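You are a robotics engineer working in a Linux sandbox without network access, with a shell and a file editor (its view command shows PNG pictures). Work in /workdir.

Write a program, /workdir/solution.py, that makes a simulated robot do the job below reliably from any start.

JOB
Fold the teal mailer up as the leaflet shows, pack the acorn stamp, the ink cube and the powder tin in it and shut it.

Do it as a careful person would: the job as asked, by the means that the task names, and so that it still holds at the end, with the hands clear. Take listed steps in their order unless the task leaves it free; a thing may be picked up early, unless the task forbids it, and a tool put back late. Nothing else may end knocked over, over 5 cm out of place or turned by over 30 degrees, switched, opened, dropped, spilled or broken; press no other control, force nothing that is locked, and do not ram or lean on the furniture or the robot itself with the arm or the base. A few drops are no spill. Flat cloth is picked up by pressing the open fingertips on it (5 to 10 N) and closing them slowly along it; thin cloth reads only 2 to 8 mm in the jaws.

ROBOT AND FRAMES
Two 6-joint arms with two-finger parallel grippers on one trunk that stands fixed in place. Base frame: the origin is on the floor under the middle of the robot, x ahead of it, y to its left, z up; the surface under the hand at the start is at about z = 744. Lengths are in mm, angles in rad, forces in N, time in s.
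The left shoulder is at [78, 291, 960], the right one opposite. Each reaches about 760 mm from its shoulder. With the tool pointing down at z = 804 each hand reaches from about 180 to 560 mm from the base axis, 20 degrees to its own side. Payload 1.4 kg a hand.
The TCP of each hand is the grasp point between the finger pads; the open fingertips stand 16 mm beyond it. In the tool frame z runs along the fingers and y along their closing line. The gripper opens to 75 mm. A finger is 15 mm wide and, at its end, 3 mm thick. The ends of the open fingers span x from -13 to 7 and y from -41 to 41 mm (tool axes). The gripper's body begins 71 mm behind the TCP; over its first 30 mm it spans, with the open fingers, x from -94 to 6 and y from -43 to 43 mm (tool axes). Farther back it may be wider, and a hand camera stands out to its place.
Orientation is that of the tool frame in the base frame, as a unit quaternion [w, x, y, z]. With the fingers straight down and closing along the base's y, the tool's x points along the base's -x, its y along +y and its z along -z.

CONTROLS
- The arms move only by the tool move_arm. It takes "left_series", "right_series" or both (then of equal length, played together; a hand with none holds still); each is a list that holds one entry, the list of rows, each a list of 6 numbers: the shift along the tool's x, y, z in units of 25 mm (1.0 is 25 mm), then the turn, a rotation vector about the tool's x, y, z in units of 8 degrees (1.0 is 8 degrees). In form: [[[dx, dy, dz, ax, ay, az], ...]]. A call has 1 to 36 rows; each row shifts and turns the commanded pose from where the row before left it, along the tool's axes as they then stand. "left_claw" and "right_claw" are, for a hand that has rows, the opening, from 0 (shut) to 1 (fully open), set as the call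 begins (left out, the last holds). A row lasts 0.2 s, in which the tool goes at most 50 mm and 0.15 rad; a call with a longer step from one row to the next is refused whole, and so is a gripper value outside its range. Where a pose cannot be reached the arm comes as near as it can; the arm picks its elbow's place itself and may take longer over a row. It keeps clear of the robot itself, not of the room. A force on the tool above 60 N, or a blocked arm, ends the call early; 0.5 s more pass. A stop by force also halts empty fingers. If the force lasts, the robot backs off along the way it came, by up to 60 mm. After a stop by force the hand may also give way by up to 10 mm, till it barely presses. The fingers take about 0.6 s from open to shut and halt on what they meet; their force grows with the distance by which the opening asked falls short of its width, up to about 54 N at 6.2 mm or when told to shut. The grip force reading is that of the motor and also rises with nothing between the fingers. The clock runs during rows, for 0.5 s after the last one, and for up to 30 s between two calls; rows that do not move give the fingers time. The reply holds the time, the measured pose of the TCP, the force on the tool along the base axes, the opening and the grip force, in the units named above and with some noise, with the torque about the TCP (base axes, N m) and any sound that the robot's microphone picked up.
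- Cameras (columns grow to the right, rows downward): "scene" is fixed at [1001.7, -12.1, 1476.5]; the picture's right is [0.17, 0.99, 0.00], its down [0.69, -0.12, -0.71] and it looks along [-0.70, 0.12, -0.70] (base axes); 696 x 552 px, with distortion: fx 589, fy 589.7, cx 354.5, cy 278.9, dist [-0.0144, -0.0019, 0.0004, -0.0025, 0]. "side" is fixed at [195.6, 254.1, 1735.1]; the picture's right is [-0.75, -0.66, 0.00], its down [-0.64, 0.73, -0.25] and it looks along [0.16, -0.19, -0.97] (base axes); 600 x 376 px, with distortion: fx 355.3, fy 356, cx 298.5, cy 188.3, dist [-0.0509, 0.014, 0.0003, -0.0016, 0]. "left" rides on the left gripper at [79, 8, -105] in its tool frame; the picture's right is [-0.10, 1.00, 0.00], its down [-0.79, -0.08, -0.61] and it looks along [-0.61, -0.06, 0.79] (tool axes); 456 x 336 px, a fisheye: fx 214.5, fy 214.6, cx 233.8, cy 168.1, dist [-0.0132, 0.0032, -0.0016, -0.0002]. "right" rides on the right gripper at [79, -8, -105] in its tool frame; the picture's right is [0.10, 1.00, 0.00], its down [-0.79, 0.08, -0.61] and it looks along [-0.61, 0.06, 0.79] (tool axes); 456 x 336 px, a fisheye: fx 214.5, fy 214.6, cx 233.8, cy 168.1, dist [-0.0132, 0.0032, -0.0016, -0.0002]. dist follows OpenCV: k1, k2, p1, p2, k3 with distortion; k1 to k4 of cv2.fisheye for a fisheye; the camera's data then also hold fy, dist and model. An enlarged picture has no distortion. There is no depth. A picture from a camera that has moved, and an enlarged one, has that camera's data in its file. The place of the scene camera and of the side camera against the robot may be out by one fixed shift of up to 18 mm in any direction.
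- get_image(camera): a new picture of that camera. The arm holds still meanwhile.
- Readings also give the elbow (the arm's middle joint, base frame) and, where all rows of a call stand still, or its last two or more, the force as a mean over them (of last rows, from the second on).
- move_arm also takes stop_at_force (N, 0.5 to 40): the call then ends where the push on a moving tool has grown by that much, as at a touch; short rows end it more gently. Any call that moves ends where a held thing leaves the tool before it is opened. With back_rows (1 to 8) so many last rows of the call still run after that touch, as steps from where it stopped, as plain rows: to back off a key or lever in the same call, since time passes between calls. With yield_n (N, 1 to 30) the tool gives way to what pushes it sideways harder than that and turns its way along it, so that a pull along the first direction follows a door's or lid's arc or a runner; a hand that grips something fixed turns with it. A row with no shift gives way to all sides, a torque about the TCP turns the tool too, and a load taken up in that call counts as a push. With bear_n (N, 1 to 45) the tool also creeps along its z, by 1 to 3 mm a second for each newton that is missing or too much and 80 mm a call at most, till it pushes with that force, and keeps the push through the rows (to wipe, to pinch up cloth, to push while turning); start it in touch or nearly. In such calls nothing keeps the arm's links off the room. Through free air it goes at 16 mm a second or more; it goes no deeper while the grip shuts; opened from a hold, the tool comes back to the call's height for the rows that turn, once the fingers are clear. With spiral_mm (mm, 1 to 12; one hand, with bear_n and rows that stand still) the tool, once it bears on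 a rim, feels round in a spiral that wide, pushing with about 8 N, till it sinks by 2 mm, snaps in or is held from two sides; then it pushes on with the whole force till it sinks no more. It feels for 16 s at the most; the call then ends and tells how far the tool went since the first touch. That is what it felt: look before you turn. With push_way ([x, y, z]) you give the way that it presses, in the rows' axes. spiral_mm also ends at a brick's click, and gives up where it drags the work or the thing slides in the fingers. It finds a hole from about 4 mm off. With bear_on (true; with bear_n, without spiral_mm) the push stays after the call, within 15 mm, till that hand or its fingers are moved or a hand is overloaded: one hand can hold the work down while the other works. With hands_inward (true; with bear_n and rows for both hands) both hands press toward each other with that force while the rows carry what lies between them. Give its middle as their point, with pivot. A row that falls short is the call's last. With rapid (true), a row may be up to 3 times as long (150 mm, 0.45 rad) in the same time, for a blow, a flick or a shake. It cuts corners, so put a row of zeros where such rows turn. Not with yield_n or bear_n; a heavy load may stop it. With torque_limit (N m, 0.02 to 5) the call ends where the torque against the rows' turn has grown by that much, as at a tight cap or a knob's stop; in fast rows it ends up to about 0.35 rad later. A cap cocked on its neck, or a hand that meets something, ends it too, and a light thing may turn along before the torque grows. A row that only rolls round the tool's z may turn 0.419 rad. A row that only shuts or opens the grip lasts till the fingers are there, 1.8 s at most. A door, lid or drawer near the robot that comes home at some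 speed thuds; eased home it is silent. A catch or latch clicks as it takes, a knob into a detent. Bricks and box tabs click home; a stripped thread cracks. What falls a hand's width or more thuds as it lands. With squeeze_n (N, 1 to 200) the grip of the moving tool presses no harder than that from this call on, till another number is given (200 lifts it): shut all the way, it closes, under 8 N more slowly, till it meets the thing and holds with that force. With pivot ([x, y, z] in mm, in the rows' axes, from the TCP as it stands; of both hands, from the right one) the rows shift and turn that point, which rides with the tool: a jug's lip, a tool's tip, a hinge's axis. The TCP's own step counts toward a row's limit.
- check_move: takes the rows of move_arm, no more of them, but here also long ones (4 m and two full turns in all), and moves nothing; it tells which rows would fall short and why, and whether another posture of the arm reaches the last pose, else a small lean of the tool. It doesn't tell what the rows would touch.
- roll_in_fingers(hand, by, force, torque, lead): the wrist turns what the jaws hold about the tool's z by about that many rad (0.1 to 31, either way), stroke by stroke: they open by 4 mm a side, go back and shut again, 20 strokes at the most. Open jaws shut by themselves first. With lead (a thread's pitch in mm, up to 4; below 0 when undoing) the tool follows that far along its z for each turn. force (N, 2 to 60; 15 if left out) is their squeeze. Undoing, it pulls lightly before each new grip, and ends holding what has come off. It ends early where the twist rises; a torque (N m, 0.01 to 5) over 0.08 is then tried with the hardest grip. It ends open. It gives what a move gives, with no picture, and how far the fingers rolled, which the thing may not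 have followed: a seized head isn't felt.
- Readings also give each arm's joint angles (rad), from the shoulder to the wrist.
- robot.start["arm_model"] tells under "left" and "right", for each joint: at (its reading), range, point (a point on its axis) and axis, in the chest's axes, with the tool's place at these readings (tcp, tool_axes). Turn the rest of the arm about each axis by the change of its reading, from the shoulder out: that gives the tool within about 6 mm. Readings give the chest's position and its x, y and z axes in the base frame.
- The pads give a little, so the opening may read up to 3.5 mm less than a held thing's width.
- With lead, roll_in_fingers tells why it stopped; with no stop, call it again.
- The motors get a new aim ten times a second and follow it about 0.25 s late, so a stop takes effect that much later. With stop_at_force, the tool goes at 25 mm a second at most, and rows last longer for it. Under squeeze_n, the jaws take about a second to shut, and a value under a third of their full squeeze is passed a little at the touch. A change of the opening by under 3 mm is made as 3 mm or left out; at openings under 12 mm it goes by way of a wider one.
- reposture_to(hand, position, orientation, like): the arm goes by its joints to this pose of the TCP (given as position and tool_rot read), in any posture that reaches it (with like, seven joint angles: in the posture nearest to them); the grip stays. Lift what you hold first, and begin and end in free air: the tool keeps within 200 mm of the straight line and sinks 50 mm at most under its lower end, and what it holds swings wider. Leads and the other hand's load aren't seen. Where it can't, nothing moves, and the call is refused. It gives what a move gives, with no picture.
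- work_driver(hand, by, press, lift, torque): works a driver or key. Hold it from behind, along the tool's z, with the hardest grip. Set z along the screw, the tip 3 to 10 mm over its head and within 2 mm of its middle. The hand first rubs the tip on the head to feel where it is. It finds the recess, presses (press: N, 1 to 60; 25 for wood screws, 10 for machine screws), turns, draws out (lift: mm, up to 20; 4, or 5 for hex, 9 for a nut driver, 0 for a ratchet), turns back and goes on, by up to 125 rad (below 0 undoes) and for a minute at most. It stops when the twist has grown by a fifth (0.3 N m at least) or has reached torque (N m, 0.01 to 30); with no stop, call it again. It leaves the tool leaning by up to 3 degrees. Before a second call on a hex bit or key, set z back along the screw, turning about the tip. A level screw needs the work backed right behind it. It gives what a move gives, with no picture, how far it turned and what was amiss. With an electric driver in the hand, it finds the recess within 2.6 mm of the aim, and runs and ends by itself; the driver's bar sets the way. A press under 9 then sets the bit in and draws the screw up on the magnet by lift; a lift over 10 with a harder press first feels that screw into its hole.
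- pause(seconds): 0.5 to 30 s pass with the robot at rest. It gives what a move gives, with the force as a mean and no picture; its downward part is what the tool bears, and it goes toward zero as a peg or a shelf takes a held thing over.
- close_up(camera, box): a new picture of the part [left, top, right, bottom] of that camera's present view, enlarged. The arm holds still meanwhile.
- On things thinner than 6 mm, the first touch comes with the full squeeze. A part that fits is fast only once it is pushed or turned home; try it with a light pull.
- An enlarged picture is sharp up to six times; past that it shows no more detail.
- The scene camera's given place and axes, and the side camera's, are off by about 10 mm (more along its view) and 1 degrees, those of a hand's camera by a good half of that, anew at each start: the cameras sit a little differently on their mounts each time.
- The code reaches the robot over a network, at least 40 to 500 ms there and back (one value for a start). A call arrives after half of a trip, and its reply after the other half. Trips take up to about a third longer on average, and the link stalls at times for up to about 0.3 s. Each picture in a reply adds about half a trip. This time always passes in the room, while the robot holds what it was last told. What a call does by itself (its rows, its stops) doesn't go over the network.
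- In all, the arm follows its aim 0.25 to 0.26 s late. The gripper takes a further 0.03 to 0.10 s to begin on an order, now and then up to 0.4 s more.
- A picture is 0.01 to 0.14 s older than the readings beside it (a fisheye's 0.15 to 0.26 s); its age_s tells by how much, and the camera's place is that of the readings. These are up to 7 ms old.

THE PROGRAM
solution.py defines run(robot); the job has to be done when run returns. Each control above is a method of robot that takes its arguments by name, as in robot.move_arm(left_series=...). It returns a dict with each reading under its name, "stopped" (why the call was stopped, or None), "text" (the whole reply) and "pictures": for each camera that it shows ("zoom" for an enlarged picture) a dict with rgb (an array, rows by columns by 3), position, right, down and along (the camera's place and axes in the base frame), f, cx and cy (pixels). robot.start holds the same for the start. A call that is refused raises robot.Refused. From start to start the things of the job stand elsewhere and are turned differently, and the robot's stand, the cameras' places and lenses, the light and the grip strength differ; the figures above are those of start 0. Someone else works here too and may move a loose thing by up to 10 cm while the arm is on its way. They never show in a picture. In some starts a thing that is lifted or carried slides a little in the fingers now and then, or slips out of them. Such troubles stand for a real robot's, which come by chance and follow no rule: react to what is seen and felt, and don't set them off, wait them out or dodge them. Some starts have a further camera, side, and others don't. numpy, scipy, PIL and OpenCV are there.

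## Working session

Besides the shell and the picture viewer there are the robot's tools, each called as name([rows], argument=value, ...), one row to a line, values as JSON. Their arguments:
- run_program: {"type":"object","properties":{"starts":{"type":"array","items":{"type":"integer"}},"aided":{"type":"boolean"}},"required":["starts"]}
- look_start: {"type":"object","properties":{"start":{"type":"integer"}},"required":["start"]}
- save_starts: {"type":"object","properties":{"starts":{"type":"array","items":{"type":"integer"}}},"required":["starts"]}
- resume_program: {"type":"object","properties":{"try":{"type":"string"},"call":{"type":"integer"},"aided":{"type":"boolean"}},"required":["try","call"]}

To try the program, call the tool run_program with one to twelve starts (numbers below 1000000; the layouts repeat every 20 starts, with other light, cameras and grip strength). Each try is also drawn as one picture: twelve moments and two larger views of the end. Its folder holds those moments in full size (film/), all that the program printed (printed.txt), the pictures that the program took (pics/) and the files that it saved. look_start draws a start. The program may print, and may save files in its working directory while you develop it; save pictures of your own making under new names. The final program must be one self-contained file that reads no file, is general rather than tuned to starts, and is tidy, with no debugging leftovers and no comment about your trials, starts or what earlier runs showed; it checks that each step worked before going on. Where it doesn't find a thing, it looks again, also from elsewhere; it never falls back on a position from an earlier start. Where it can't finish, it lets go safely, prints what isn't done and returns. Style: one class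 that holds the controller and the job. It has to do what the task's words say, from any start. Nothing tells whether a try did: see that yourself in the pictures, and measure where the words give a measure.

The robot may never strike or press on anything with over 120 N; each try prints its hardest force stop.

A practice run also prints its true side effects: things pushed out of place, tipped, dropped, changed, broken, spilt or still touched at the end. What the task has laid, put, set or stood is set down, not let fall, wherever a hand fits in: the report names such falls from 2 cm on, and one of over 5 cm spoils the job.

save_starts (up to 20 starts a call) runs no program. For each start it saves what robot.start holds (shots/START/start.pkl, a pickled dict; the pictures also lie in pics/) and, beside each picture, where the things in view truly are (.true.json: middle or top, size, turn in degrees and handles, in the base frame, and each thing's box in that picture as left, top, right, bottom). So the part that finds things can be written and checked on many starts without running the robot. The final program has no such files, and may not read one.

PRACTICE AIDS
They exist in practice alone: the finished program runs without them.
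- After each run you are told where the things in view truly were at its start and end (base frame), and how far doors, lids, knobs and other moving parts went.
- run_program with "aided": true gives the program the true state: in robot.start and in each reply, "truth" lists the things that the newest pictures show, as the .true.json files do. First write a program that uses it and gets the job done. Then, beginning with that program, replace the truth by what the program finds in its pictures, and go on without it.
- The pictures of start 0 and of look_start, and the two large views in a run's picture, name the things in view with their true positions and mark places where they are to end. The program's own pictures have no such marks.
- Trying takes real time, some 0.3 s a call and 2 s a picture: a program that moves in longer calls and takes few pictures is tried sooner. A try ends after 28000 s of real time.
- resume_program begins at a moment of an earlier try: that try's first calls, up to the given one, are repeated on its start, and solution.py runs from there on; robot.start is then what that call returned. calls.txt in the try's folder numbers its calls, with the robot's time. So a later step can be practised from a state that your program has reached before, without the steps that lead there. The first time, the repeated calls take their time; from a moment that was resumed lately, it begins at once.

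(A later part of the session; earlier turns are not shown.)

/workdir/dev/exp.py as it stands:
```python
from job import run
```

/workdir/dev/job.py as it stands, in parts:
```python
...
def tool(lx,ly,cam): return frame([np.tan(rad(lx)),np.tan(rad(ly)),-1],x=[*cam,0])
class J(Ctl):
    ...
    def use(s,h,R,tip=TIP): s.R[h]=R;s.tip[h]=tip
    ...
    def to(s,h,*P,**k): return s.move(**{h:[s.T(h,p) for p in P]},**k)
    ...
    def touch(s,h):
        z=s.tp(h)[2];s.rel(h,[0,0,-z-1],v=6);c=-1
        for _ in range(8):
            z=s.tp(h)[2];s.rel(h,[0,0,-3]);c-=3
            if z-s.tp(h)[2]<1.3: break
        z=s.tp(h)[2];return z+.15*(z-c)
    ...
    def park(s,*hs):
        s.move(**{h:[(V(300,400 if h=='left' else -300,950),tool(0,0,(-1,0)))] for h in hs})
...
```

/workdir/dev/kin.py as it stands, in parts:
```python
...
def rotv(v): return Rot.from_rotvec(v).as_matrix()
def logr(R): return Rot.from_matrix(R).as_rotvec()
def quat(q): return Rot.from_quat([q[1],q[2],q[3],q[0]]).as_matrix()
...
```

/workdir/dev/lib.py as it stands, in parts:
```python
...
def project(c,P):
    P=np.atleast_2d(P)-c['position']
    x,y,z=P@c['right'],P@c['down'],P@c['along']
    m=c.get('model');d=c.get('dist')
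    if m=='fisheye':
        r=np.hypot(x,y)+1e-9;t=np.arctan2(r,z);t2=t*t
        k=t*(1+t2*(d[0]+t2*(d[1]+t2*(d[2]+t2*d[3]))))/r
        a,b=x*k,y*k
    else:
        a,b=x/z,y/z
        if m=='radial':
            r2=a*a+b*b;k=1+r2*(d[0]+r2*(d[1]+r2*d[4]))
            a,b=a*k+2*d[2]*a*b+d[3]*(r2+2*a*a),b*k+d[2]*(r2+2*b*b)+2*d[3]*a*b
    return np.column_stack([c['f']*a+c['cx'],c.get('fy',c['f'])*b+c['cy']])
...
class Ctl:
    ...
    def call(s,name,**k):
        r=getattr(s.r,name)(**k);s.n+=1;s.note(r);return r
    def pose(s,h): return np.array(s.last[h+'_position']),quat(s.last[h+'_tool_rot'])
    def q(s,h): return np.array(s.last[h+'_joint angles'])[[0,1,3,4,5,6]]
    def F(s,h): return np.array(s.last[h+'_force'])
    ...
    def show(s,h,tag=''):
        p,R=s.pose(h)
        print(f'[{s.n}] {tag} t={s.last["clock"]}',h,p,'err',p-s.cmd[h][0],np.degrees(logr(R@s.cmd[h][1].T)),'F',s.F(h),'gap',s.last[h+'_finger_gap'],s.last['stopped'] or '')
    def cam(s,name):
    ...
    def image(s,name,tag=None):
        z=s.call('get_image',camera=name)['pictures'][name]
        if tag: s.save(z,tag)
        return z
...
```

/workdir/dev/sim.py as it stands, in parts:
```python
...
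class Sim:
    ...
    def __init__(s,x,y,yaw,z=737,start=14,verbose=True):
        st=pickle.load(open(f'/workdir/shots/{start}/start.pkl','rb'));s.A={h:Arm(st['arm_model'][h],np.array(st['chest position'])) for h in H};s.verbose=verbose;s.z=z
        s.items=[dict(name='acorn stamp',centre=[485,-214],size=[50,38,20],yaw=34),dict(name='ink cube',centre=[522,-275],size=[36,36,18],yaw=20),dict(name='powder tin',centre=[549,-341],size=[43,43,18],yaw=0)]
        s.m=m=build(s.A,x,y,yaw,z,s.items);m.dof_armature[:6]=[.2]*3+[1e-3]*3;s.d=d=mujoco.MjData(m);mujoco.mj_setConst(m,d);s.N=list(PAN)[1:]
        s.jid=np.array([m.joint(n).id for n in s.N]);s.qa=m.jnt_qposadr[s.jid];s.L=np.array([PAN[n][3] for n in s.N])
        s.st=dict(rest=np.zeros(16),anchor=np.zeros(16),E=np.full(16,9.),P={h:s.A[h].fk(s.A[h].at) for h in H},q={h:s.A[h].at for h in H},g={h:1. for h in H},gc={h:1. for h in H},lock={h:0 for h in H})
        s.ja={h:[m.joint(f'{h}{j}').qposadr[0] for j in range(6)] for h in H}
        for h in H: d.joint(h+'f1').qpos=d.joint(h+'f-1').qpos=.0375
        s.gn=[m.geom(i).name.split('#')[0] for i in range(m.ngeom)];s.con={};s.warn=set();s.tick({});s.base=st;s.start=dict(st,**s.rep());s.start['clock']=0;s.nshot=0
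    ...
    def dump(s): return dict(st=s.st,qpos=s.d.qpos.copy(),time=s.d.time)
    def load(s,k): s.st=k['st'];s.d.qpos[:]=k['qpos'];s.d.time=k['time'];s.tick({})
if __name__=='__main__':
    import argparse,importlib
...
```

View /workdir/v/a.png

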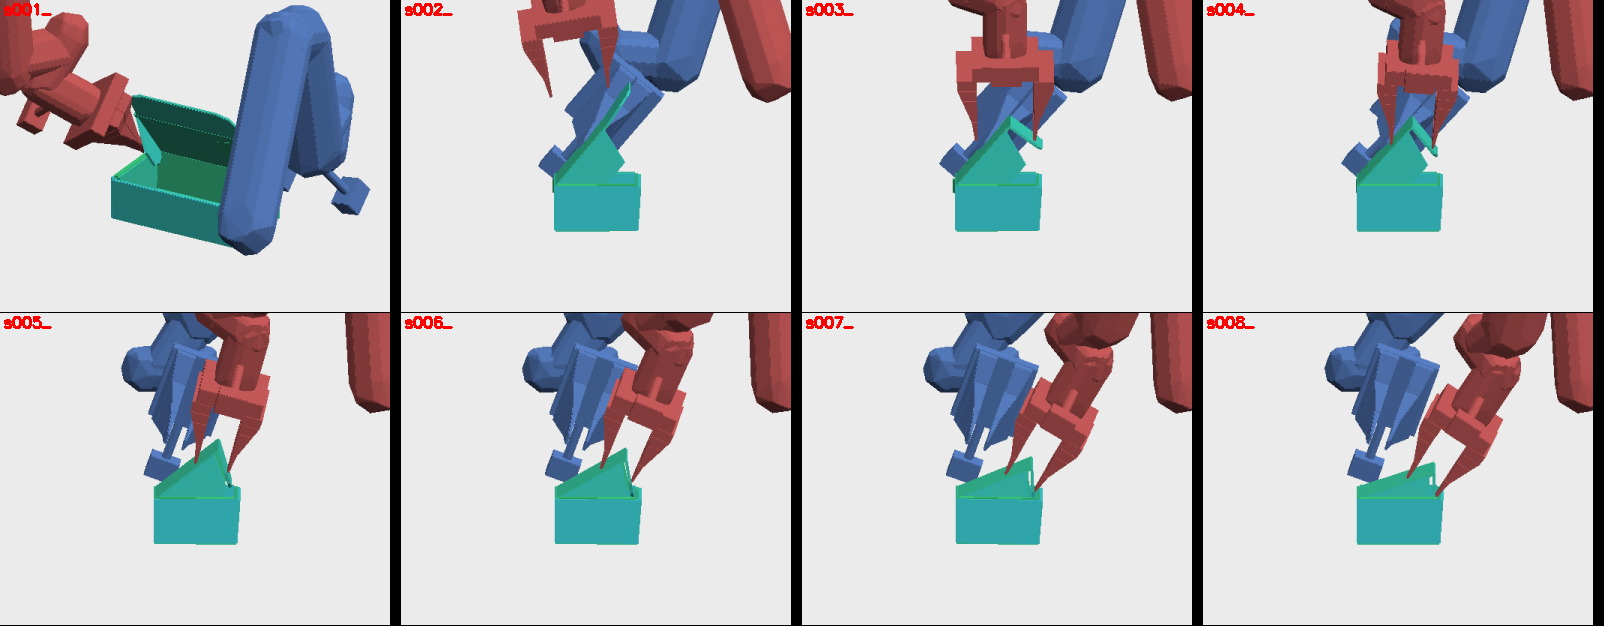

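```bash
cd /workdir/dev
cp job.py job_E.py
cat > t_cal.py <<'E'
from job import *
def run(robot):
    s=J(robot);s.park(*H);D=[]
    def snap(h): D.append((h,s.image(h),dict(s.last),s.cmd[h]))
    for h,k in ('left',-1),('right',1):
        s.use(h,tool(-20*k*(k>0),10,(0,-1)));s.to(h,(60*k,-20,130),claw=1);snap(h)
        D.append((h,s.call('close_up',camera=h,box=[150,100,320,225])['pictures']['zoom'],dict(s.last),s.cmd[h]))
        for lx,ly,cam,p in [(35,5,(1,0),(30,85,70)),(35,8,(1,0),(25,0,50)),(0,8,(1,0),(45,-110,70)),(0,28,(1,0),(45,-40,110)),(36,8,(0,-1),(135,0,70)),(60,0,(0,-1),(160,100,60)),(36,0,(1,0),(150,0,70)),(8,0,(0,-1),(190,0,60)),(45,22,(0,-1),(150,0,60)),(-15,15,(0,-1),(130,0,80)),(36,8,(0,-1),(135,0,70)),(35,8,(1,0),(25,0,50))]:
            s.use(h,tool(-lx*k,ly,(k*cam[0],cam[1])));s.to(h,p,claw=0);snap(h)
            if len(D)%2:
                s.to(h,(*p[:2],15));z=s.touch(h);D.append((h,None,dict(s.last),s.cmd[h]));s.to(h,(*p[:2],z-1));snap(h);print(h,lx,ly,cam,round(z,1));s.to(h,p)
        s.park(h)
    pickle.dump((D,robot.start),open('cal.pkl','wb'))
E
echo "from t_cal import run" > exp.py; python dry.py 374,121,-84
```

```text
## 374,121,-84
```

run_program(starts=[34,94,6], aided=true)

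```text
start 34: the program ran to its end; ended at 157 s after 130 calls; force stops 0; side effects: none; picture: runs/051_start34/film.png
truly, at the start (base frame, mm): teal mailer middle [374.0, 121.0, 737.0], turned -84.0 degrees; acorn stamp middle [485.0, -214.0, 753.0], turned 34.0 degrees; teal mailer inside top [378.0, 121.0, 738.0], turned -84.0 degrees; ink cube middle [522.0, -275.0, 751.0], turned 20.0 degrees; powder tin middle [549.0, -341.0, 752.0], turned 38.0 degrees; teal mailer right front ear middle [305.0, -3.0, 737.0], turned to -0.0 degrees (shut 90.0, open 0.0); teal mailer front wall middle [292.0, 112.0, 737.0], turned to 0.0 degrees (shut 90.0, open 0.0); teal mailer right outer wall middle [387.0, -3.0, 737.0], turned to -0.0 degrees (shut 90.0, open 0.0); teal mailer right wall top middle [390.0, -36.0, 737.0], turned to 0.0 degrees (shut 90.0, open 0.0); teal mailer right inner wall middle [394.0, -67.0, 737.0], turned to 0.0 degrees (shut 90.0, open 0.0); teal mailer left front ear middle [280.0, 228.0, 737.0], turned to -0.0 degrees (shut 90.0, open 0.0); teal mailer right back ear middle [467.0, 14.0, 737.0], turned to 0.0 degrees (shut 90.0, open 0.0); teal mailer back wall middle [457.0, 130.0, 737.0], turned to -0.0 degrees (shut 90.0, open 0.0); teal mailer left outer wall middle [361.0, 245.0, 737.0], turned to -0.0 degrees (shut 90.0, open 0.0); teal mailer left wall top middle [357.0, 277.0, 737.0], turned to 0.0 degrees (shut 90.0, open 0.0); teal mailer left back ear middle [443.0, 245.0, 737.0], turned to 0.0 degrees (shut 90.0, open 0.0)
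truly, at the end (base frame, mm): teal mailer middle [390.0, 118.0, 737.0], turned -83.0 degrees; acorn stamp middle [485.0, -214.0, 753.0], turned 34.0 degrees; teal mailer inside top [394.0, 118.0, 738.0], turned -83.0 degrees; ink cube middle [522.0, -275.0, 751.0], turned 20.0 degrees; powder tin middle [549.0, -341.0, 752.0], turned 38.0 degrees; teal mailer left inner wall middle [369.0, 306.0, 737.0], turned to -0.0 degrees (shut 90.0, open 0.0); teal mailer left wall top middle [372.0, 274.0, 737.0], turned to -0.0 degrees (shut 90.0, open 0.0); teal mailer left outer wall middle [376.0, 242.0, 737.0], turned to 0.0 degrees (shut 90.0, open 0.0); teal mailer left front ear middle [296.0, 224.0, 737.0], turned to 0.0 degrees (shut 90.0, open 0.0); stamp set parts board middle [518.0, -277.0, 739.0], turned 28.0 degrees; teal mailer left back ear middle [458.0, 242.0, 737.0], turned to 0.0 degrees (shut 90.0, open 0.0); teal mailer right inner wall middle [412.0, -70.0, 737.0], turned to 0.0 degrees (shut 90.0, open 0.0); teal mailer right wall top middle [408.0, -39.0, 737.0], turned to 0.2 degrees (shut 90.0, open 0.0); teal mailer left lid wing middle [542.0, 242.0, 737.0], turned to 0.0 degrees (shut 90.0, open 0.0); teal mailer front wall middle [308.0, 108.0, 737.0], turned to 0.0 degrees (shut 90.0, open 0.0); teal mailer right front ear middle [323.0, -7.0, 737.0], turned to 0.0 degrees (shut 90.0, open 0.0)
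truly, parts that move: teal mailer right front ear turns from 90 (shut) to 0 (open) degrees: -0 at the start, -0 to -0 on the way, 0 at the end; teal mailer front wall turns from 90 (shut) to 0 (open) degrees: 0 at the start, -0.1 to 0 on the way, 0 at the end; teal mailer right outer wall turns from 90 (shut) to 0 (open) degrees: -0 at the start, -0 to -0 on the way, -0 at the end; teal mailer right wall top turns from 90 (shut) to 0 (open) degrees: 0 at the start, 0 to 0.2 on the way, 0.2 at the end; teal mailer right inner wall turns from 90 (shut) to 0 (open) degrees: 0 at the start, 0 to 0 on the way, 0 at the end; teal mailer left front ear turns from 90 (shut) to 0 (open) degrees: -0 at the start, -0 to -0 on the way, 0 at the end; teal mailer right back ear turns from 90 (shut) to 0 (open) degrees: 0 at the start, 0 to 0 on the way, 0 at the end; teal mailer back wall turns from 90 (shut) to 0 (open) degrees: -0 at the start, -0 to -0 on the way, -0 at the end
right 45 22 (0, -1) 4.6
right 36 8 (0, -1) 3.9

start 94: the program ran to its end; ended at 162 s after 130 calls; force stops 0; side effects: none; picture: runs/051_start94/film.png
truly, at the start (base frame, mm): teal mailer middle [374.0, 121.0, 737.0], turned -84.0 degrees; acorn stamp middle [485.0, -214.0, 753.0], turned 34.0 degrees; teal mailer inside top [378.0, 121.0, 738.0], turned -84.0 degrees; ink cube middle [522.0, -275.0, 751.0], turned 20.0 degrees; powder tin middle [549.0, -341.0, 752.0], turned 38.0 degrees; teal mailer front wall middle [292.0, 112.0, 737.0], turned to 0.0 degrees (shut 90.0, open 0.0); teal mailer right front ear middle [305.0, -3.0, 737.0], turned to -0.0 degrees (shut 90.0, open 0.0); teal mailer right outer wall middle [387.0, -3.0, 737.0], turned to -0.0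 degrees (shut 90.0, open 0.0); teal mailer left front ear middle [280.0, 228.0, 737.0], turned to -0.0 degrees (shut 90.0, open 0.0); teal mailer right wall top middle [390.0, -36.0, 737.0], turned to 0.0 degrees (shut 90.0, open 0.0); teal mailer right inner wall middle [394.0, -67.0, 737.0], turned to 0.0 degrees (shut 90.0, open 0.0); teal mailer left outer wall middle [361.0, 245.0, 737.0], turned to -0.0 degrees (shut 90.0, open 0.0); teal mailer back wall middle [457.0, 130.0, 737.0], turned to -0.0 degrees (shut 90.0, open 0.0); teal mailer right back ear middle [467.0, 14.0, 737.0], turned to 0.0 degrees (shut 90.0, open 0.0); teal mailer left wall top middle [357.0, 277.0, 737.0], turned to 0.0 degrees (shut 90.0, open 0.0); teal mailer left back ear middle [443.0, 245.0, 737.0], turned to 0.0 degrees (shut 90.0, open 0.0)
truly, at the end (base frame, mm): teal mailer middle [374.0, 121.0, 737.0], turned -84.0 degrees; acorn stamp middle [485.0, -214.0, 753.0], turned 34.0 degrees; teal mailer inside top [378.0, 122.0, 738.0], turned -84.0 degrees; ink cube middle [522.0, -275.0, 751.0], turned 20.0 degrees; powder tin middle [549.0, -341.0, 752.0], turned 38.0 degrees; teal mailer left inner wall middle [354.0, 309.0, 737.0], turned to -0.0 degrees (shut 90.0, open 0.0); teal mailer left wall top middle [358.0, 278.0, 737.0], turned to -0.0 degrees (shut 90.0, open 0.0); teal mailer left outer wall middle [361.0, 245.0, 737.0], turned to 0.0 degrees (shut 90.0, open 0.0); teal mailer left front ear middle [281.0, 228.0, 737.0], turned to -0.0 degrees (shut 90.0, open 0.0); teal mailer left back ear middle [443.0, 245.0, 737.0], turned to 0.0 degrees (shut 90.0, open 0.0); stamp set parts board middle [518.0, -277.0, 739.0], turned 28.0 degrees; teal mailer right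 inner wall middle [394.0, -67.0, 737.0], turned to 0.1 degrees (shut 90.0, open 0.0); teal mailer left lid wing middle [527.0, 243.0, 737.0], turned to 0.0 degrees (shut 90.0, open 0.0); teal mailer right wall top middle [390.0, -35.0, 737.0], turned to 0.1 degrees (shut 90.0, open 0.0); teal mailer front wall middle [292.0, 112.0, 737.0], turned to 0.0 degrees (shut 90.0, open 0.0); teal mailer right front ear middle [305.0, -3.0, 737.0], turned to 0.0 degrees (shut 90.0, open 0.0)
truly, parts that move: teal mailer front wall turns from 90 (shut) to 0 (open) degrees: 0 at the start, -0.1 to 0 on the way, 0 at the end; teal mailer right front ear turns from 90 (shut) to 0 (open) degrees: -0 at the start, -0 to -0 on the way, 0 at the end; teal mailer right outer wall turns from 90 (shut) to 0 (open) degrees: -0 at the start, -0 to -0 on the way, -0 at the end; teal mailer left front ear turns from 90 (shut) to 0 (open) degrees: -0 at the start, -0 to -0 on the way, -0 at the end; teal mailer right wall top turns from 90 (shut) to 0 (open) degrees: 0 at the start, 0 to 0.2 on the way, 0.1 at the end; teal mailer right inner wall turns from 90 (shut) to 0 (open) degrees: 0 at the start, 0 to 0.1 on the way, 0.1 at the end; teal mailer left outer wall turns from 90 (shut) to 0 (open) degrees: -0 at the start, -0 to -0 on the way, 0 at the end; teal mailer back wall turns from 90 (shut) to 0 (open) degrees: -0 at the start, -0 to -0 on the way, -0 at the end
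right 45 22 (0, -1) 4.6
right 36 8 (0, -1) 4.2

start 6: the program ran to its end; ended at 189 s after 130 calls; force stops 0; side effects: none; picture: runs/051_start6/film.png
truly, at the start (base frame, mm): teal mailer middle [382.0, 157.0, 745.0], turned -80.0 degrees; acorn stamp middle [527.0, -157.0, 762.0], turned 38.0 degrees; teal mailer inside top [386.0, 157.0, 746.0], turned -80.0 degrees; ink cube middle [573.0, -222.0, 761.0], turned 24.0 degrees; powder tin middle [609.0, -293.0, 760.0], turned 42.0 degrees; teal mailer front wall middle [301.0, 143.0, 745.0], turned to 0.0 degrees (shut 90.0, open 0.0); teal mailer right front ear middle [321.0, 29.0, 745.0], turned to -0.0 degrees (shut 90.0, open 0.0); teal mailer right outer wall middle [403.0, 33.0, 745.0], turned to -0.0 degrees (shut 90.0, open 0.0); teal mailer right wall top middle [408.0, 1.0, 745.0], turned to 0.0 degrees (shut 90.0, open 0.0); teal mailer left front ear middle [282.0, 258.0, 745.0], turned to -0.0 degrees (shut 90.0, open 0.0); teal mailer back wall middle [464.0, 170.0, 745.0], turned to -0.0 degrees (shut 90.0, open 0.0); teal mailer right inner wall middle [414.0, -30.0, 745.0], turned to 0.0 degrees (shut 90.0, open 0.0); teal mailer right back ear middle [482.0, 56.0, 745.0], turned to 0.0 degrees (shut 90.0, open 0.0); teal mailer left outer wall middle [362.0, 280.0, 745.0], turned to -0.0 degrees (shut 90.0, open 0.0); stamp set parts board middle [569.0, -224.0, 748.0], turned 32.0 degrees; teal mailer left wall top middle [356.0, 312.0, 745.0], turned to 0.0 degrees (shut 90.0, open 0.0)
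truly, at the end (base frame, mm): teal mailer middle [388.0, 158.0, 745.0], turned -78.0 degrees; acorn stamp middle [527.0, -157.0, 762.0], turned 38.0 degrees; teal mailer inside top [391.0, 159.0, 747.0], turned -78.0 degrees; ink cube middle [573.0, -222.0, 761.0], turned 24.0 degrees; powder tin middle [609.0, -293.0, 760.0], turned 42.0 degrees; teal mailer left inner wall middle [349.0, 343.0, 745.0], turned to 0.0 degrees (shut 90.0, open 0.0); teal mailer left wall top middle [356.0, 312.0, 745.0], turned to 0.0 degrees (shut 90.0, open 0.0); teal mailer left outer wall middle [362.0, 280.0, 745.0], turned to 0.0 degrees (shut 90.0, open 0.0); teal mailer left front ear middle [284.0, 255.0, 745.0], turned to 0.0 degrees (shut 90.0, open 0.0); teal mailer left back ear middle [444.0, 288.0, 745.0], turned to 0.0 degrees (shut 90.0, open 0.0); teal mailer left lid wing middle [528.0, 295.0, 745.0], turned to 0.0 degrees (shut 90.0, open 0.0); teal mailer front wall middle [307.0, 141.0, 745.0], turned to 0.0 degrees (shut 90.0, open 0.0); stamp set parts board middle [569.0, -224.0, 748.0], turned 32.0 degrees; teal mailer back wall middle [469.0, 175.0, 745.0], turned to -0.0 degrees (shut 90.0, open 0.0); teal mailer right inner wall middle [426.0, -27.0, 745.0], turned to 0.3 degrees (shut 90.0, open 0.0); teal mailer lid middle [549.0, 191.0, 745.0], turned to 0.0 degrees (shut 90.0, open 0.0)
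truly, parts that move: teal mailer front wall turns from 90 (shut) to 0 (open) degrees: 0 at the start, 0 to 0 on the way, 0 at the end; teal mailer right front ear turns from 90 (shut) to 0 (open) degrees: -0 at the start, -0 to -0 on the way, 0 at the end; teal mailer right outer wall turns from 90 (shut) to 0 (open) degrees: -0 at the start, -0 to -0 on the way, -0 at the end; teal mailer right wall top turns from 90 (shut) to 0 (open) degrees: 0 at the start, -0.3 to 0.1 on the way, 0.1 at the end; teal mailer left front ear turns from 90 (shut) to 0 (open) degrees: -0 at the start, -0 to -0 on the way, 0 at the end; teal mailer back wall turns from 90 (shut) to 0 (open) degrees: -0 at the start, -0 to -0 on the way, -0 at the end; teal mailer right inner wall turns from 90 (shut) to 0 (open) degrees: 0 at the start, 0 to 0.4 on the way, 0.3 at the end; teal mailer right back ear turns from 90 (shut) to 0 (open) degrees: 0 at the start, 0 to 0.1 on the way, 0.1 at the end
right 45 22 (0, -1) 11.9
right 36 8 (0, -1) 8.4
```

```bash
cd /workdir/dev && cat > vis.py <<'E'
from lib import *
from scipy import ndimage as ndi
V=lambda *a:np.array(a,float)
def panels():
    both=lambda p:p+[(-x,y) for x,y in p[::-1]]
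    P={'floor':(None,None,None,both([(95.7,-54),(95.7,54)])),
       'front':('floor',(0,-54),(-1,0),both([(4,-101),(9,-105),(11,-111.5),(92.4,-111.5),(92.4,-54)])),
       'back':('floor',(0,54),(1,0),both([(92.4,54),(92.4,112)])),
       'lid':('back',(0,112),(1,0),both([(84.4,112),(84.4,217)])),
       'tuck':('lid',(0,217),(1,0),both([(80.5,217),(80.5,248),(77.6,259),(69.5,267),(58.5,270)]))}
    for n,k in('L',-1),('R',1):
        m=lambda p,j=1:[(k*x,j*y) for x,y in p][::k*j]
        P['wing'+n]=('lid',(84.4*k,0),(0,-k),m([(84.4,114),(100,119),(120,136),(134,160),(134,194),(84.4,210)]))
        for w,j in('front',-1),('back',1): P[w+n]=(w,(92.4*k,0),(0,-k),m([(92.4,57.7),(143,60),(143,94),(118,108),(92.4,110)],j))
        P['outer'+n]=('floor',(95.7*k,0),(0,-k),m([(95.7,-55.5),(154,-55.5),(154,55.5),(95.7,55.5)]))
        P['top'+n]=('outer'+n,(154*k,0),(0,-k),m([(154,-51),(160.6,-51),(160.6,51),(154,51)]))
        P['inner'+n]=('top'+n,(160.6*k,0),(0,-k),m([(160.6,-51),(218,-48.5),(218,48.5),(160.6,51)]))
    return P
PAN=panels();NAMES=list(PAN)
def rim():
    out=[]
    for i,(_,_,_,poly) in enumerate(PAN.values()):
        poly=np.array(poly,float)
        for a,b in zip(poly,np.roll(poly,-1,0)):
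            L=np.linalg.norm(b-a);n=max(1,round(L/5));t=(b-a)/L
            out+=[(i,*(a+(b-a)*(j+.5)/n),0,t[1],-t[0],0) for j in range(n)]
    o=np.array(out);return o[:,0].astype(int),o[:,1:4],o[:,4:]
OWN,RIM,OUT=rim()
LABEL=np.full((1200,1200),99,'u1')
for i,p in enumerate(PAN.values()): cv2.fillPoly(LABEL,[np.round(np.array(p[3])*2+600).astype('i4')],i)
def label(P): i=np.clip(P[...,:2]*2+600.5,0,1199).astype(int);return LABEL[i[...,1],i[...,0]]
FREE=label(RIM+1.2*OUT)==99
def teal(rgb): f=rgb.astype('f4');return (f[...,1]+f[...,2])/2-f[...,0]
def sample(im,uv): return cv2.remap(im,uv[...,0].astype('f4'),uv[...,1].astype('f4'),cv2.INTER_LINEAR,borderValue=np.nan)
def moved(c,d,about=None):
    Q=rotv(d[3:]);o=c['position'] if about is None else about
    return dict(c,position=o+Q@(c['position']-o)+d[:3],**{k:Q@c[k] for k in('right','down','along')})
E
cat > a_cal.py <<'E'
import sys,glob
from vis import *
from scipy.optimize import least_squares
CEN={'':(0,0),'front wall':(0,-82.5),'back wall':(0,83),'lid':(0,164.5),'right outer wall':(125,0),'left outer wall':(-125,0),'right wall top':(157.3,0),'left wall top':(-157.3,0),'right inner wall':(189.3,0),'left inner wall':(-189.3,0)}
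def truepose(tr):
    T={t['name'].replace('teal mailer','').strip():t for t in tr};n=[k for k in CEN if k in T]
    A=np.array([CEN[k] for k in n])@[1,1j];B=np.array([T[k]['centre'][:2] for k in n])@[1,1j]
    a=np.angle(((B-B.mean())*np.conj(A-A.mean())).sum());c=B.mean()-A.mean()*np.exp(1j*a)
    return V(c.real,c.imag,T[n[0]]['centre'][2]),rotv([0,0,a])
def grip_mask(c,p,R,gap):
    m=np.zeros(c['rgb'].shape[:2],'u1')
    for k in -1,1:
        lv=[(18,-8,-2,5),(-11,-32,-2,10),(-42,-62,-1,23),(-70,-94,-40,50)]
        for i in range(3):
            P=np.array([(x,k*(y+gap/2),l[0]) for l in lv[i:i+2] for x in(l[1],9) for y in l[2:]])
            cv2.fillConvexPoly(m,cv2.convexHull(project(c,p+P@R.T).astype('i4')),1)
    return cv2.dilate(m,np.ones((13,13),'u1'))
def fit(c,C,Q,mask,z=1.5):
    D=cv2.GaussianBlur(teal(c['rgb']),(0,0),.8);D[mask>0]=np.nan
    P=C+(RIM[FREE]+[0,0,z])@Q.T;N=OUT[FREE]@Q.T;T=np.cross([0,0,1],N);d=np.zeros(6)
    for w in 28,20,14,9,6,4,3,3:
        cc=moved(c,d);uv=project(cc,P);t=project(cc,P+T)-uv;n=np.c_[-t[:,1],t[:,0]];n/=np.linalg.norm(n,axis=1)[:,None]
        n*=np.sign((n*(project(cc,P+N)-uv)).sum(1))[:,None]
        ss=np.arange(-w-1,w+1.01,.25);pr=sample(D,uv[:,None]+n[:,None]*ss[:,None]);g=np.nan_to_num(pr[:,:-8]-pr[:,8:]);i=g.argmax(1)
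        ok=(g.max(1)>18)&(i>0)&(i<g.shape[1]-1)&np.isfinite(pr[:,len(ss)//2])&(np.hypot(uv[:,0]-c['cx'],uv[:,1]-c['cy'])<215);tg=uv+n*ss[4:-4][i,None]
        f=lambda d:np.r_[((project(moved(c,d),P[ok])-tg[ok])*n[ok]).sum(1),d[:3]/30,d[3:]/.2]
        r=least_squares(f,d,loss='cauchy',f_scale=max(.4,w/7),x_scale=[1,1,1,.005,.005,.005]);d=r.x
    res=np.full(len(P),np.nan);res[ok]=-r.fun[:-6]/(n*(project(cc,P+N)-uv)).sum(1)[ok]
    return d,project(moved(c,d),P),ok,np.median(np.abs(r.fun[:-6])),res
if __name__=='__main__':
  ALL=[]
  for f in sorted(glob.glob('/workdir/runs/051*/cal.pkl')):
    D,st=pickle.load(open(f,'rb'));ims=[];out=[];print(f)
    for h,c,l,cmd in D:
        if c is None or c.get('model')!='fisheye': continue
        C,Q=truepose(l['truth']);p,R=np.array(l[h+'_position']),quat(l[h+'_tool_rot']);m=grip_mask(c,p,R,l[h+'_finger_gap'])
        d,uv,ok,e,res=fit(c,C,Q,m);tip=p+R[:,2]*16;dt=d[:3]+rotv(d[3:])@(tip-c['position'])-(tip-c['position']);ALL.append(res)
        out.append((h,l,cmd,dt,d[3:],e,ok.sum(),tip[2]-C[2]))
        if '34' in f: print(h[0],np.round(np.array(l[h+'_joint angles'])[[0,1,3,4,5,6]],1),'dt',dt,'tool',R.T@dt,'rot',np.degrees(R.T@d[3:]),'%.2f'%e,ok.sum(),'z %.1f'%(tip[2]-C[2]))
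        im=c['rgb'][:,:,::-1].copy();im[m>0]//=2
        for (u,v),o in zip(uv,ok): cv2.circle(im,(int(round(u)),int(round(v))),1,(0,0,255) if o else (255,0,255),-1)
        ims.append(im)
    pickle.dump((out,st),open(f.replace('cal.','fit.'),'wb'))
  cv2.imwrite('/workdir/v/a.png',np.vstack([np.hstack(ims[i:i+12:3]) for i in(0,12,24)]));pickle.dump(ALL,open('/tmp/res.pkl','wb'))
E
time python a_cal.py
```

```text
/workdir/runs/051_start34/cal.pkl
l [0.4 0.2 2.  0.8 1.6 0.5] dt [-12.3  -2.5   7.4] tool [11.1 -1.2 -9.4] rot [-0.3  1.2 -2.2] 0.25 258 z 129.9
l [ 0.3  0.6  1.8  0.4  1.1 -1.1] dt [-7.6 16.7  0.1] tool [ 13.9  -5.7 -10.5] rot [ 0.4  0.5 -2.6] 0.19 154 z 70.3
l [ 0.3  0.7  1.9  0.2  1.  -1.1] dt [-6.4 17.3 -0.9] tool [ 14.7  -4.6 -10.2] rot [ 0.2  0.5 -3. ] 0.23 125 z 7.1
l [ 0.4  0.3  2.3  0.1  1.1 -1. ] dt [-7.1 17.3 -2.3] tool [15.6 -5.5 -9. ] rot [ 0.2  0.5 -2.7] 0.21 148 z 51.6
l [ 1.   0.4  2.   0.7  1.7 -0.5] dt [-6.  15.8  3.9] tool [16.3 -3.7 -4.6] rot [-0.1  0.6 -2. ] 0.23 113 z 69.9
l [ 1.   0.6  2.1  0.4  1.7 -0.5] dt [-5.  15.4  5.4] tool [15.9 -2.5 -5.8] rot [ 0.1  1.1 -1.8] 0.19 78 z 2.9
l [ 1.   0.3  2.   0.5  2.  -0.6] dt [-9.5 14.1  2.1] tool [15.  -6.1 -5.6] rot [ 0.1  1.1 -1.6] 0.24 170 z 110.0
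l [0.5 0.6 1.9 0.2 1.2 0.8] dt [-11.6   3.7   6.6] tool [10.2  0.1 -9.4] rot [-0.9  1.  -2.3] 0.23 122 z 70.0
l [ 0.5  0.8  1.9 -0.1  1.1  0.8] dt [-8.9  4.6  5.4] tool [ 7.5  1.2 -8.5] rot [-0.8  0.8 -2.6] 0.21 98 z 4.8
l [0.3 1.  1.5 0.  0.7 0.8] dt [-8.9  9.3  7.3] tool [  7.8  -1.2 -12.5] rot [-0.8  1.1 -2.9] 0.28 92 z 60.1
l [ 0.7  0.6  1.8  0.3  1.1 -0.7] dt [-6.2 19.5 -2.5] tool [17.7 -4.  -9.8] rot [ 0.3  1.1 -2.6] 0.20 138 z 69.7
l [ 0.7  0.7  1.8  0.1  1.1 -0.7] dt [-5.2 19.1 -2.3] tool [16.9 -3.1 -9.9] rot [ 0.3  1.  -2.7] 0.24 107 z 8.7
l [0.7 1.  0.9 1.1 1.5 0.8] dt [-7.4  1.8  6.7] tool [ 7.2  1.6 -7. ] rot [-1.2  0.7 -2.3] 0.24 146 z 60.6
l [ 0.6  0.6  2.2 -0.3  1.2  0.9] dt [-11.1   4.1   2.7] tool [ 8.6  1.9 -8.4] rot [-1.2  0.8 -2.3] 0.24 116 z 59.7
l [ 0.6  0.8  2.2 -0.5  1.2  0.9] dt [-9.7  3.9  2.7] tool [ 7.4  1.5 -7.8] rot [-1.2  1.2 -2.4] 0.24 90 z 6.6
l [0.8 1.  1.  1.2 1.9 0.9] dt [-10.   -2.4   2.7] tool [ 9.2 -0.6 -5.4] rot [-0.9  1.  -2.1] 0.25 208 z 81.3
l [0.5 0.6 1.9 0.2 1.2 0.8] dt [-10.7   3.7   4.9] tool [ 9.4  1.  -7.9] rot [-1.1  0.6 -2.4] 0.26 137 z 69.1
l [ 0.5  0.8  1.9 -0.1  1.1  0.8] dt [-8.6  4.6  5.5] tool [ 7.1  1.1 -8.5] rot [-0.9  0.6 -2.7] 0.22 107 z 4.5
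l [ 0.5  0.3  2.3  0.1  1.1 -0.9] dt [-7.6 16.2 -2.2] tool [14.7 -6.1 -8.5] rot [ 0.   0.7 -2.8] 0.23 153 z 50.1
r [0.7 0.6 1.5 0.7 1.4 0.7] dt [ 9.5 -5.7 -3.2] tool [-8.6 -7.4  2.2] rot [ 0.7 -1.9  0.1] 0.23 216 z 130.7
r [ 0.7  1.   1.1  0.6  1.1 -0.9] dt [1.2 7.  1. ] tool [-6.1 -2.   3.2] rot [0.4 0.3 0.2] 0.22 151 z 70.9
r [ 0.7  1.1  1.2  0.5  1.1 -0.9] dt [3.2 5.6 0.7] tool [-4.4 -3.9  2.9] rot [0.3 0.2 0.1] 0.21 137 z 8.9
r [ 0.8  0.7  1.7  0.2  1.2 -0.8] dt [1.9 8.3 0.9] tool [-7.  -2.9  4.1] rot [ 0.6  0.3 -0. ] 0.24 132 z 47.7
r [ 1.2  0.8  1.4  0.9  1.7 -0.5] dt [ 3.2  9.1 -7.1] tool [-8.6 -3.1  7.7] rot [ 1.2 -0.   0.2] 0.23 116 z 71.0
r [ 1.2  0.9  1.5  0.7  1.7 -0.5] dt [ 4.9  9.  -6.1] tool [-8.4 -4.9  6.8] rot [ 1.  -0.   0.1] 0.21 80 z 2.0
r [ 1.1  0.7  1.4  0.7  2.  -0.6] dt [ 1.6  7.1 -4.9] tool [-6.9  0.2  5.4] rot [ 0.8 -0.2 -0.1] 0.26 212 z 109.8
r [0.5 0.6 1.8 0.3 1.  0.5] dt [10.9 -4.8 -4.5] tool [-10.2  -7.5   1.4] rot [ 0.5 -1.6  0. ] 0.25 197 z 70.5
r [0.5 0.8 1.9 0.1 1.  0.5] dt [10.8 -4.8 -4. ] tool [-10.2  -7.1   0.7] rot [ 0.5 -1.6  0.1] 0.23 179 z 4.9
r [0.2 1.1 1.1 0.7 0.5 0.3] dt [ 9.4 -1.5 -6.2] tool [-9.1 -6.6  0.9] rot [ 0.5 -1.3  0.2] 0.24 182 z 62.5
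r [ 0.5  0.5  1.8  0.5  1.  -1.1] dt [3.5 5.3 2.3] tool [-5.3 -4.1  1. ] rot [0.5 0.1 0.2] 0.23 224 z 69.5
r [ 0.5  0.7  1.9  0.3  1.  -1.1] dt [4.2 5.4 2.5] tool [-5.4 -4.7  1. ] rot [ 0.1 -0.3  0.1] 0.21 198 z 6.8
r [0.5 0.7 1.5 0.9 1.4 0.4] dt [10.4 -4.1 -3.7] tool [-9.9 -5.7  2.9] rot [ 0.5 -1.6  0.1] 0.24 145 z 60.2
r [ 0.4  0.6  2.1 -0.1  1.   0.6] dt [ 9.9 -3.9 -2.8] tool [-9.5 -5.6  1.1] rot [ 0.4 -1.4 -0.1] 0.24 183 z 60.6
r [ 0.4  0.7  2.1 -0.3  0.9  0.6] dt [11.7 -3.6 -4.4] tool [-10.9  -6.6   2.6] rot [ 0.2 -1.5  0.3] 0.03 169 z 5.3
r [0.8 0.8 1.2 1.  1.9 0.7] dt [10.  -3.8  0.6] tool [-9.1 -4.9  3.1] rot [ 0.5 -1.7  0.2] 0.23 130 z 80.6
r [0.5 0.6 1.8 0.3 1.  0.5] dt [10.5 -4.8 -4.6] tool [-9.9 -7.4  1.5] rot [ 0.5 -1.5  0.1] 0.24 196 z 71.1
r [0.5 0.8 1.9 0.1 1.  0.5] dt [11.8 -4.7 -5.3] tool [-11.1  -7.9   1.9] rot [ 0.4 -1.5  0.2] 0.22 169 z 5.0
r [ 0.8  0.7  1.7  0.2  1.2 -0.8] dt [2.6 7.1 0.7] tool [-5.7 -3.3  3.7] rot [0.7 0.3 0.2] 0.24 137 z 49.9
/workdir/runs/051_start6/cal.pkl
/workdir/runs/051_start94/cal.pkl
real	0m5.273s
user	0m5.247s
sys	0m0.144s
```

View /workdir/v/a.png

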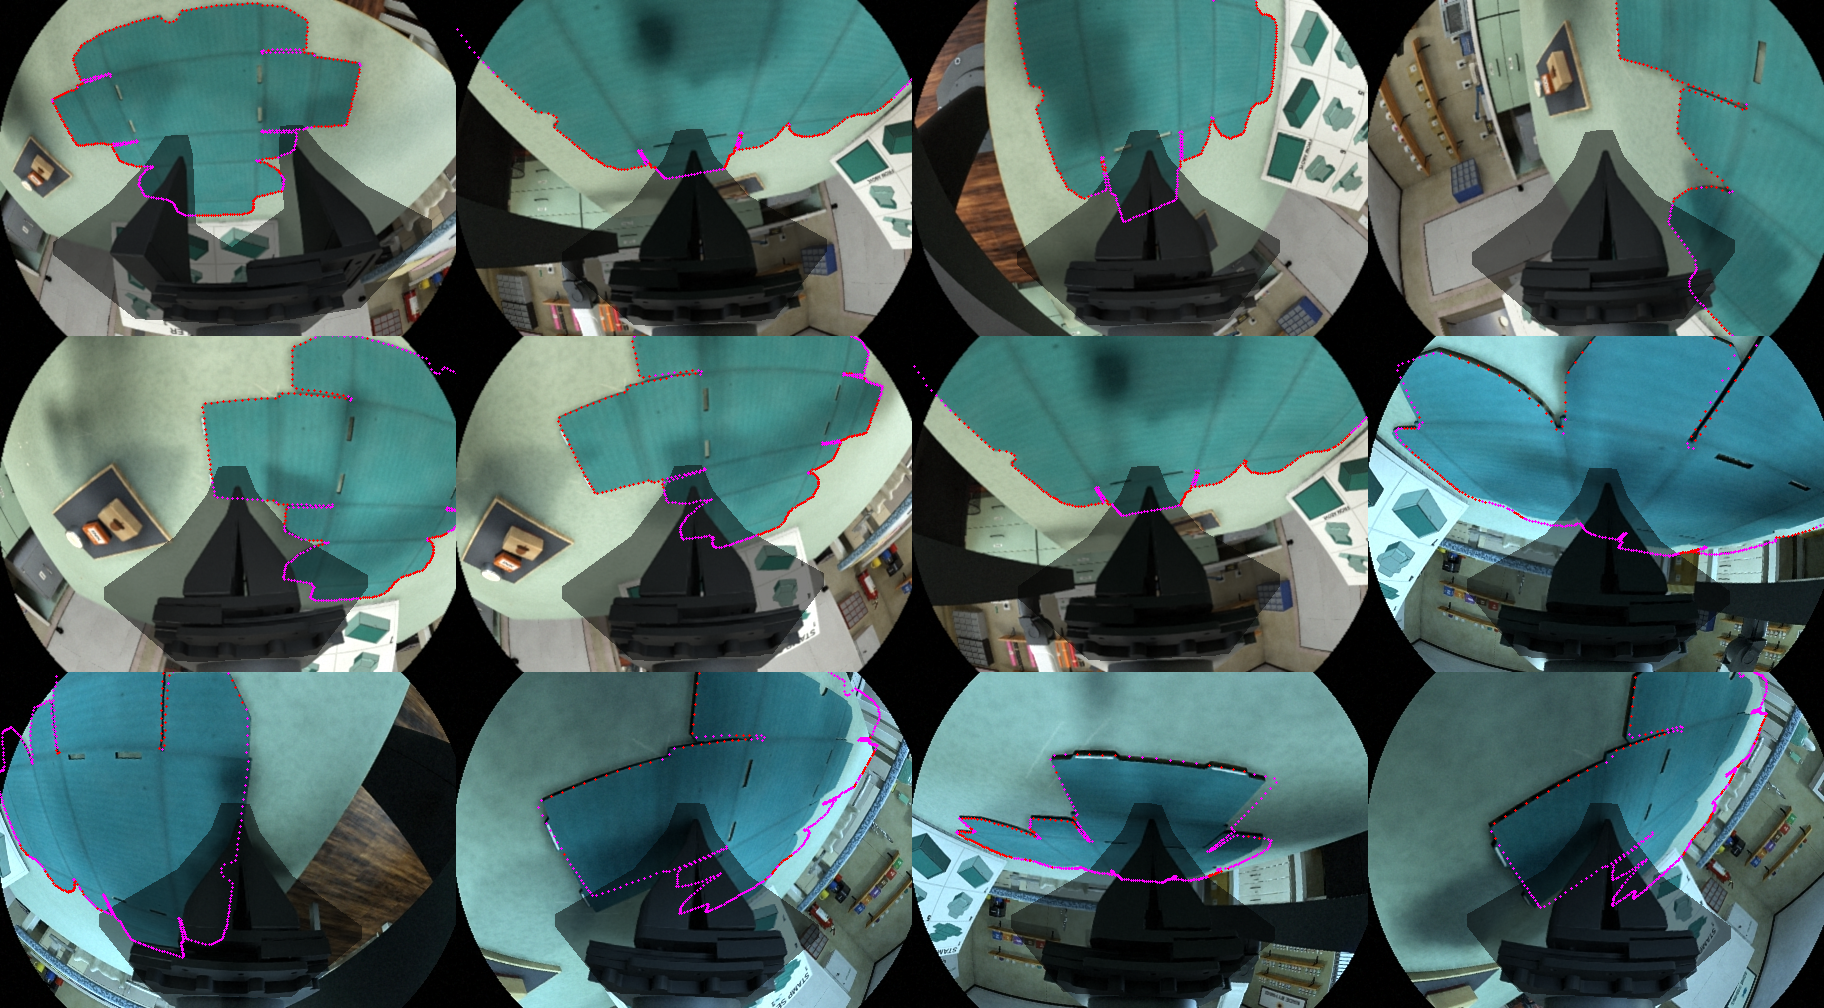

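```bash
cd /workdir/dev && python - <<'E'
s=open('a_cal.py').read()
s=s.replace("    D=cv2.GaussianBlur(teal(c['rgb']),(0,0),.8);D[mask>0]=np.nan","""    f=cv2.GaussianBlur(c['rgb'].astype('f4'),(0,0),.8);f[mask>0]=np.nan;gb=(f[...,1]+f[...,2])/2
    o=RIM[FREE]+25*OUT[FREE];o=o[label(o)==99];k=np.nanpercentile(sample(f[...,0]/(gb+1),project(c,C+o@Q.T)[None]),60)
    D=gb-f[...,0]/k""").replace("g.max(1)>18","g.max(1)>12").replace("if '34' in f: print","if 0: print")
open('a_cal.py','w').write(s)
E
python a_cal.py; cat > a_cal2.py <<'E'
import glob
from vis import *
from scipy.optimize import least_squares
def grav(A,q):
    p,R,P,X=A.fk(q,True);M=[(1,(P[1]+P[2])/2,1.3),(2,(P[2]+P[3])/2,.9),(3,P[4],.45),(4,P[5],.35),(5,p+R@V(-30,0,-100),.7)]
    return np.array([sum(X[j]@np.cross(c-P[j],[0,0,-9.81e-3*m]) for l,c,m in M if l>=j) for j in range(6)])
for f in sorted(glob.glob('/workdir/runs/051*/fit.pkl')):
  out,st=pickle.load(open(f,'rb'));print(f)
  for h in H:
    A=Arm(st['arm_model'][h],V(*st['chest position']));rows=[];y=[];z=[];ke=[]
    for hh,l,cmd,dt,dr,e,n,zz in out:
        if hh!=h: continue
        q=V(*l[h+'_joint angles'])[[0,1,3,4,5,6]];p,R,J=A.jac(q);ke.append(np.r_[p-l[h+'_position'],np.degrees(logr(R@quat(l[h+'_tool_rot']).T))]);J[:3]+=np.cross(J[3:].T,16*R[:,2]).T;J[3:]*=57.3*2;J/=57.3
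        B=np.zeros((6,6));B[:3,:3]=R;B[3:,3:]=2*R;W=np.eye(6);W[3:,3:]*=2;W[:3,3:]=np.cross(np.eye(3),p-A.pt[0]).T/57.3
        g=grav(A,q);rows.append(np.hstack([J,B,W,J*g,J*np.tanh(g/.05)]));y.append(np.r_[dt,2*np.degrees(dr)]);z.append(zz)
    y=np.concatenate(y);M=np.vstack(rows);free=np.repeat(np.array(z)>25,6)
    for name,sd in ('q+cam',[2]*6+[8]*3+[1]*3+[1e-3]*18),('+base',[2]*6+[8]*3+[1]*3+[3]*3+[.5]*3+[1e-3]*12),('+grav',[2]*6+[8]*3+[1]*3+[1e-3]*6+[.1,.1,.1,.5,.5,.5]+[.4]*6):
        sd=np.array(sd);r=least_squares(lambda x:np.r_[(M@x-y)*np.where(free,1,.3),x/sd*.6],0*sd,loss='soft_l1');e=(M@r.x-y).reshape(-1,6)
        print(h[0],name,'free',np.round(np.sqrt((e[free[::6]]**2).mean(0)),1),'touch',np.round(e[~free[::6]].mean(0),1),'q',r.x[:6],'cam',r.x[6:12])
    print('   fk vs reading',np.abs(ke).max(0))
E
python a_cal2.py; python - <<'E'
import pickle,glob,cv2,numpy as np
ims=[]
for f in sorted(glob.glob('/workdir/runs/051*/cal.pkl')):
    D,st=pickle.load(open(f,'rb'))
    r=[c for h,c,l,cmd in D if c is not None and c.get('model')!='fisheye'];ims.append(np.vstack([c['rgb'][:,:,::-1] for c in r]))
print({k:v for k,v in r[0].items() if k!='rgb'},r[0]['rgb'].shape)
cv2.imwrite('/workdir/v/a.png',np.hstack(ims))
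E
```

```text
/workdir/runs/051_start34/cal.pkl
/workdir/runs/051_start6/cal.pkl
/workdir/runs/051_start94/cal.pkl
/workdir/runs/051_start34/fit.pkl
l q+cam free [0.7 0.9 1.2 0.5 0.5 0.4] touch [-1.5 -0.4  0.1 -0.1 -0.3  0.1] q [-0.6  0.3 -0.1  0.8 -0.2  1.3] cam [10.  -3.9 -8.  -0.3  0.2 -0.3]
l +base free [0.6 0.6 0.8 0.5 0.3 0.4] touch [-0.8  0.2  0.1  0.1 -0.2 -0. ] q [-0.2  0.3  0.1  1.1 -0.5  1.7] cam [ 9.9 -3.7 -9.5 -0.2  0.1 -0.3]
l +grav free [0.6 0.9 1.1 0.4 0.5 0.4] touch [-1.4 -0.5 -0.1  0.  -0.2  0. ] q [-0.7  0.1 -0.2  0.7 -0.4  1.2] cam [10.2 -3.9 -7.1 -0.4  0.2 -0.2]
   fk vs reading [0.9 0.4 0.6 0.1 0.2 0.1]
r q+cam free [1.  1.2 1.8 0.6 0.6 0.3] touch [-1.8  0.2  0.8 -0.1  0.3  0.2] q [-0.   0.1  0.5 -0.5  0.8  0. ] cam [-9.8 -2.3  0.7 -0.  -0.9  0. ]
r +base free [0.4 1.1 0.7 0.3 0.3 0.4] touch [-0.7 -0.4 -0.1 -0.2 -0.1  0.1] q [ 0.2  1.1 -0.4 -0.2  0.2  0.5] cam [-9.8 -3.9  0.8 -0.2 -0.9  0.2]
r +grav free [0.8 1.1 1.9 0.6 0.6 0.3] touch [-1.1  0.6  1.3  0.  -0.   0.2] q [ 0.  -0.1 -0.2 -0.6  0.8  0.1] cam [-9.8 -2.8  0.6 -0.  -0.8  0.1]
   fk vs reading [0.4 0.7 0.6 0.1 0.1 0.1]
/workdir/runs/051_start6/fit.pkl
l q+cam free [1.2 1.  1.3 0.7 0.7 0.4] touch [-0.8  0.5  1.1 -0.3  0.7 -0.2] q [-0.4 -0.8  1.6 -2.3 -2.6 -5.4] cam [ 3.3 -3.1 -0.5 -0.6  0.2  0.8]
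l +base free [0.5 0.6 0.6 0.5 0.3 0.3] touch [-0.   0.7  0.3  0.1  0.2  0. ] q [-0.7 -0.4  0.6 -1.5 -3.  -5.5] cam [ 3.3 -3.1  0.3 -0.2  0.3  0.8]
l +grav free [0.6 1.  1.3 0.8 0.5 0.3] touch [-0.3  0.1  1.6 -0.2  0.3 -0. ] q [-0.4 -1.5  1.4 -2.1 -2.7 -5.3] cam [ 3.2 -3.   0.9 -0.4  0.3  0.8]
   fk vs reading [0.7 0.9 0.6 0.2 0.2 0.1]
r q+cam free [5.  4.7 0.7 1.  1.9 0.9] touch [  6.3 -10.8   3.5  -3.4  -3.4  -0.6] q [-2.   2.1 -3.   6.7  0.2  1. ] cam [  5.5  10.2 -12.   -0.4  -0.3   0.1]
r +base free [5.6 1.5 0.5 0.3 0.4 0.3] touch [  7.  -11.1   4.6  -3.4  -2.2   0.1] q [0.7 1.9 0.1 4.  0.3 3.2] cam [  6.4   6.7 -13.5  -0.2  -0.7   0.5]
r +grav free [4.3 4.9 1.  1.1 1.5 0.7] touch [ 7.  -9.7  3.5 -3.1 -3.2 -0.5] q [-2.   1.4 -3.3  5.2  0.1  0.9] cam [  5.6   8.8 -10.9  -0.2  -0.3   0.1]
   fk vs reading [0.7 0.5 0.9 0.2 0.1 0.1]
/workdir/runs/051_start94/fit.pkl
l q+cam free [0.5 0.9 1.  0.4 0.5 0.4] touch [-1.  -0.8 -0.5 -0.3 -0.4 -0. ] q [-0.7  0.2  0.   0.6 -0.3  0.8] cam [ 5.1 -3.   0.6  0.  -0.1 -0.2]
l +base free [0.4 0.6 0.6 0.5 0.4 0.3] touch [-0.4 -0.1 -0.5 -0.1 -0.3 -0.2] q [-0.3  0.1  0.2  0.9 -0.6  1.3] cam [ 4.9 -2.7 -0.7  0.1 -0.2 -0.3]
l +grav free [0.5 0.8 0.9 0.4 0.5 0.3] touch [-0.9 -0.9 -0.6 -0.2 -0.3 -0.1] q [-0.7  0.1 -0.2  0.4 -0.4  0.8] cam [ 5.3 -3.   1.3 -0.  -0.2 -0.2]
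   fk vs reading [0.7 0.6 0.6 0.1 0.2 0.1]
r q+cam free [1.  1.1 2.  0.6 0.6 0.4] touch [-1.3  0.3 -0.1  0.1  0.1  0.4] q [-0.   0.2  0.2 -0.2  0.9  0. ] cam [ 1.  -0.9 -0.4  0.8  0.   0. ]
r +base free [0.7 0.9 0.7 0.5 0.3 0.4] touch [-0.1 -0.3 -0.4 -0.1 -0.2  0.4] q [ 0.4  0.6 -0.2  0.1  0.3  0.5] cam [ 1.  -2.3 -0.2  0.6  0.   0.2]
r +grav free [0.8 1.1 2.1 0.6 0.6 0.4] touch [-0.8  0.6  0.3  0.2 -0.1  0.3] q [ 0.   0.1 -0.3 -0.3  1.   0.1] cam [ 1.  -1.3 -0.8  0.8  0.1  0. ]
   fk vs reading [0.8 0.6 0.6 0.1 0.1 0.1]
{'position': array([249.5, 176.9, 972.2]), 'right': array([-0.0053,  0.9999,  0.0111]), 'down': array([ 0.674 , -0.0046,  0.7388]), 'along': array([ 0.7387,  0.0114, -0.6739]), 'f': 523.0, 'cx': 224.1, 'cy': 243.7, 'age_s': 0.219} (456, 456, 3)
```

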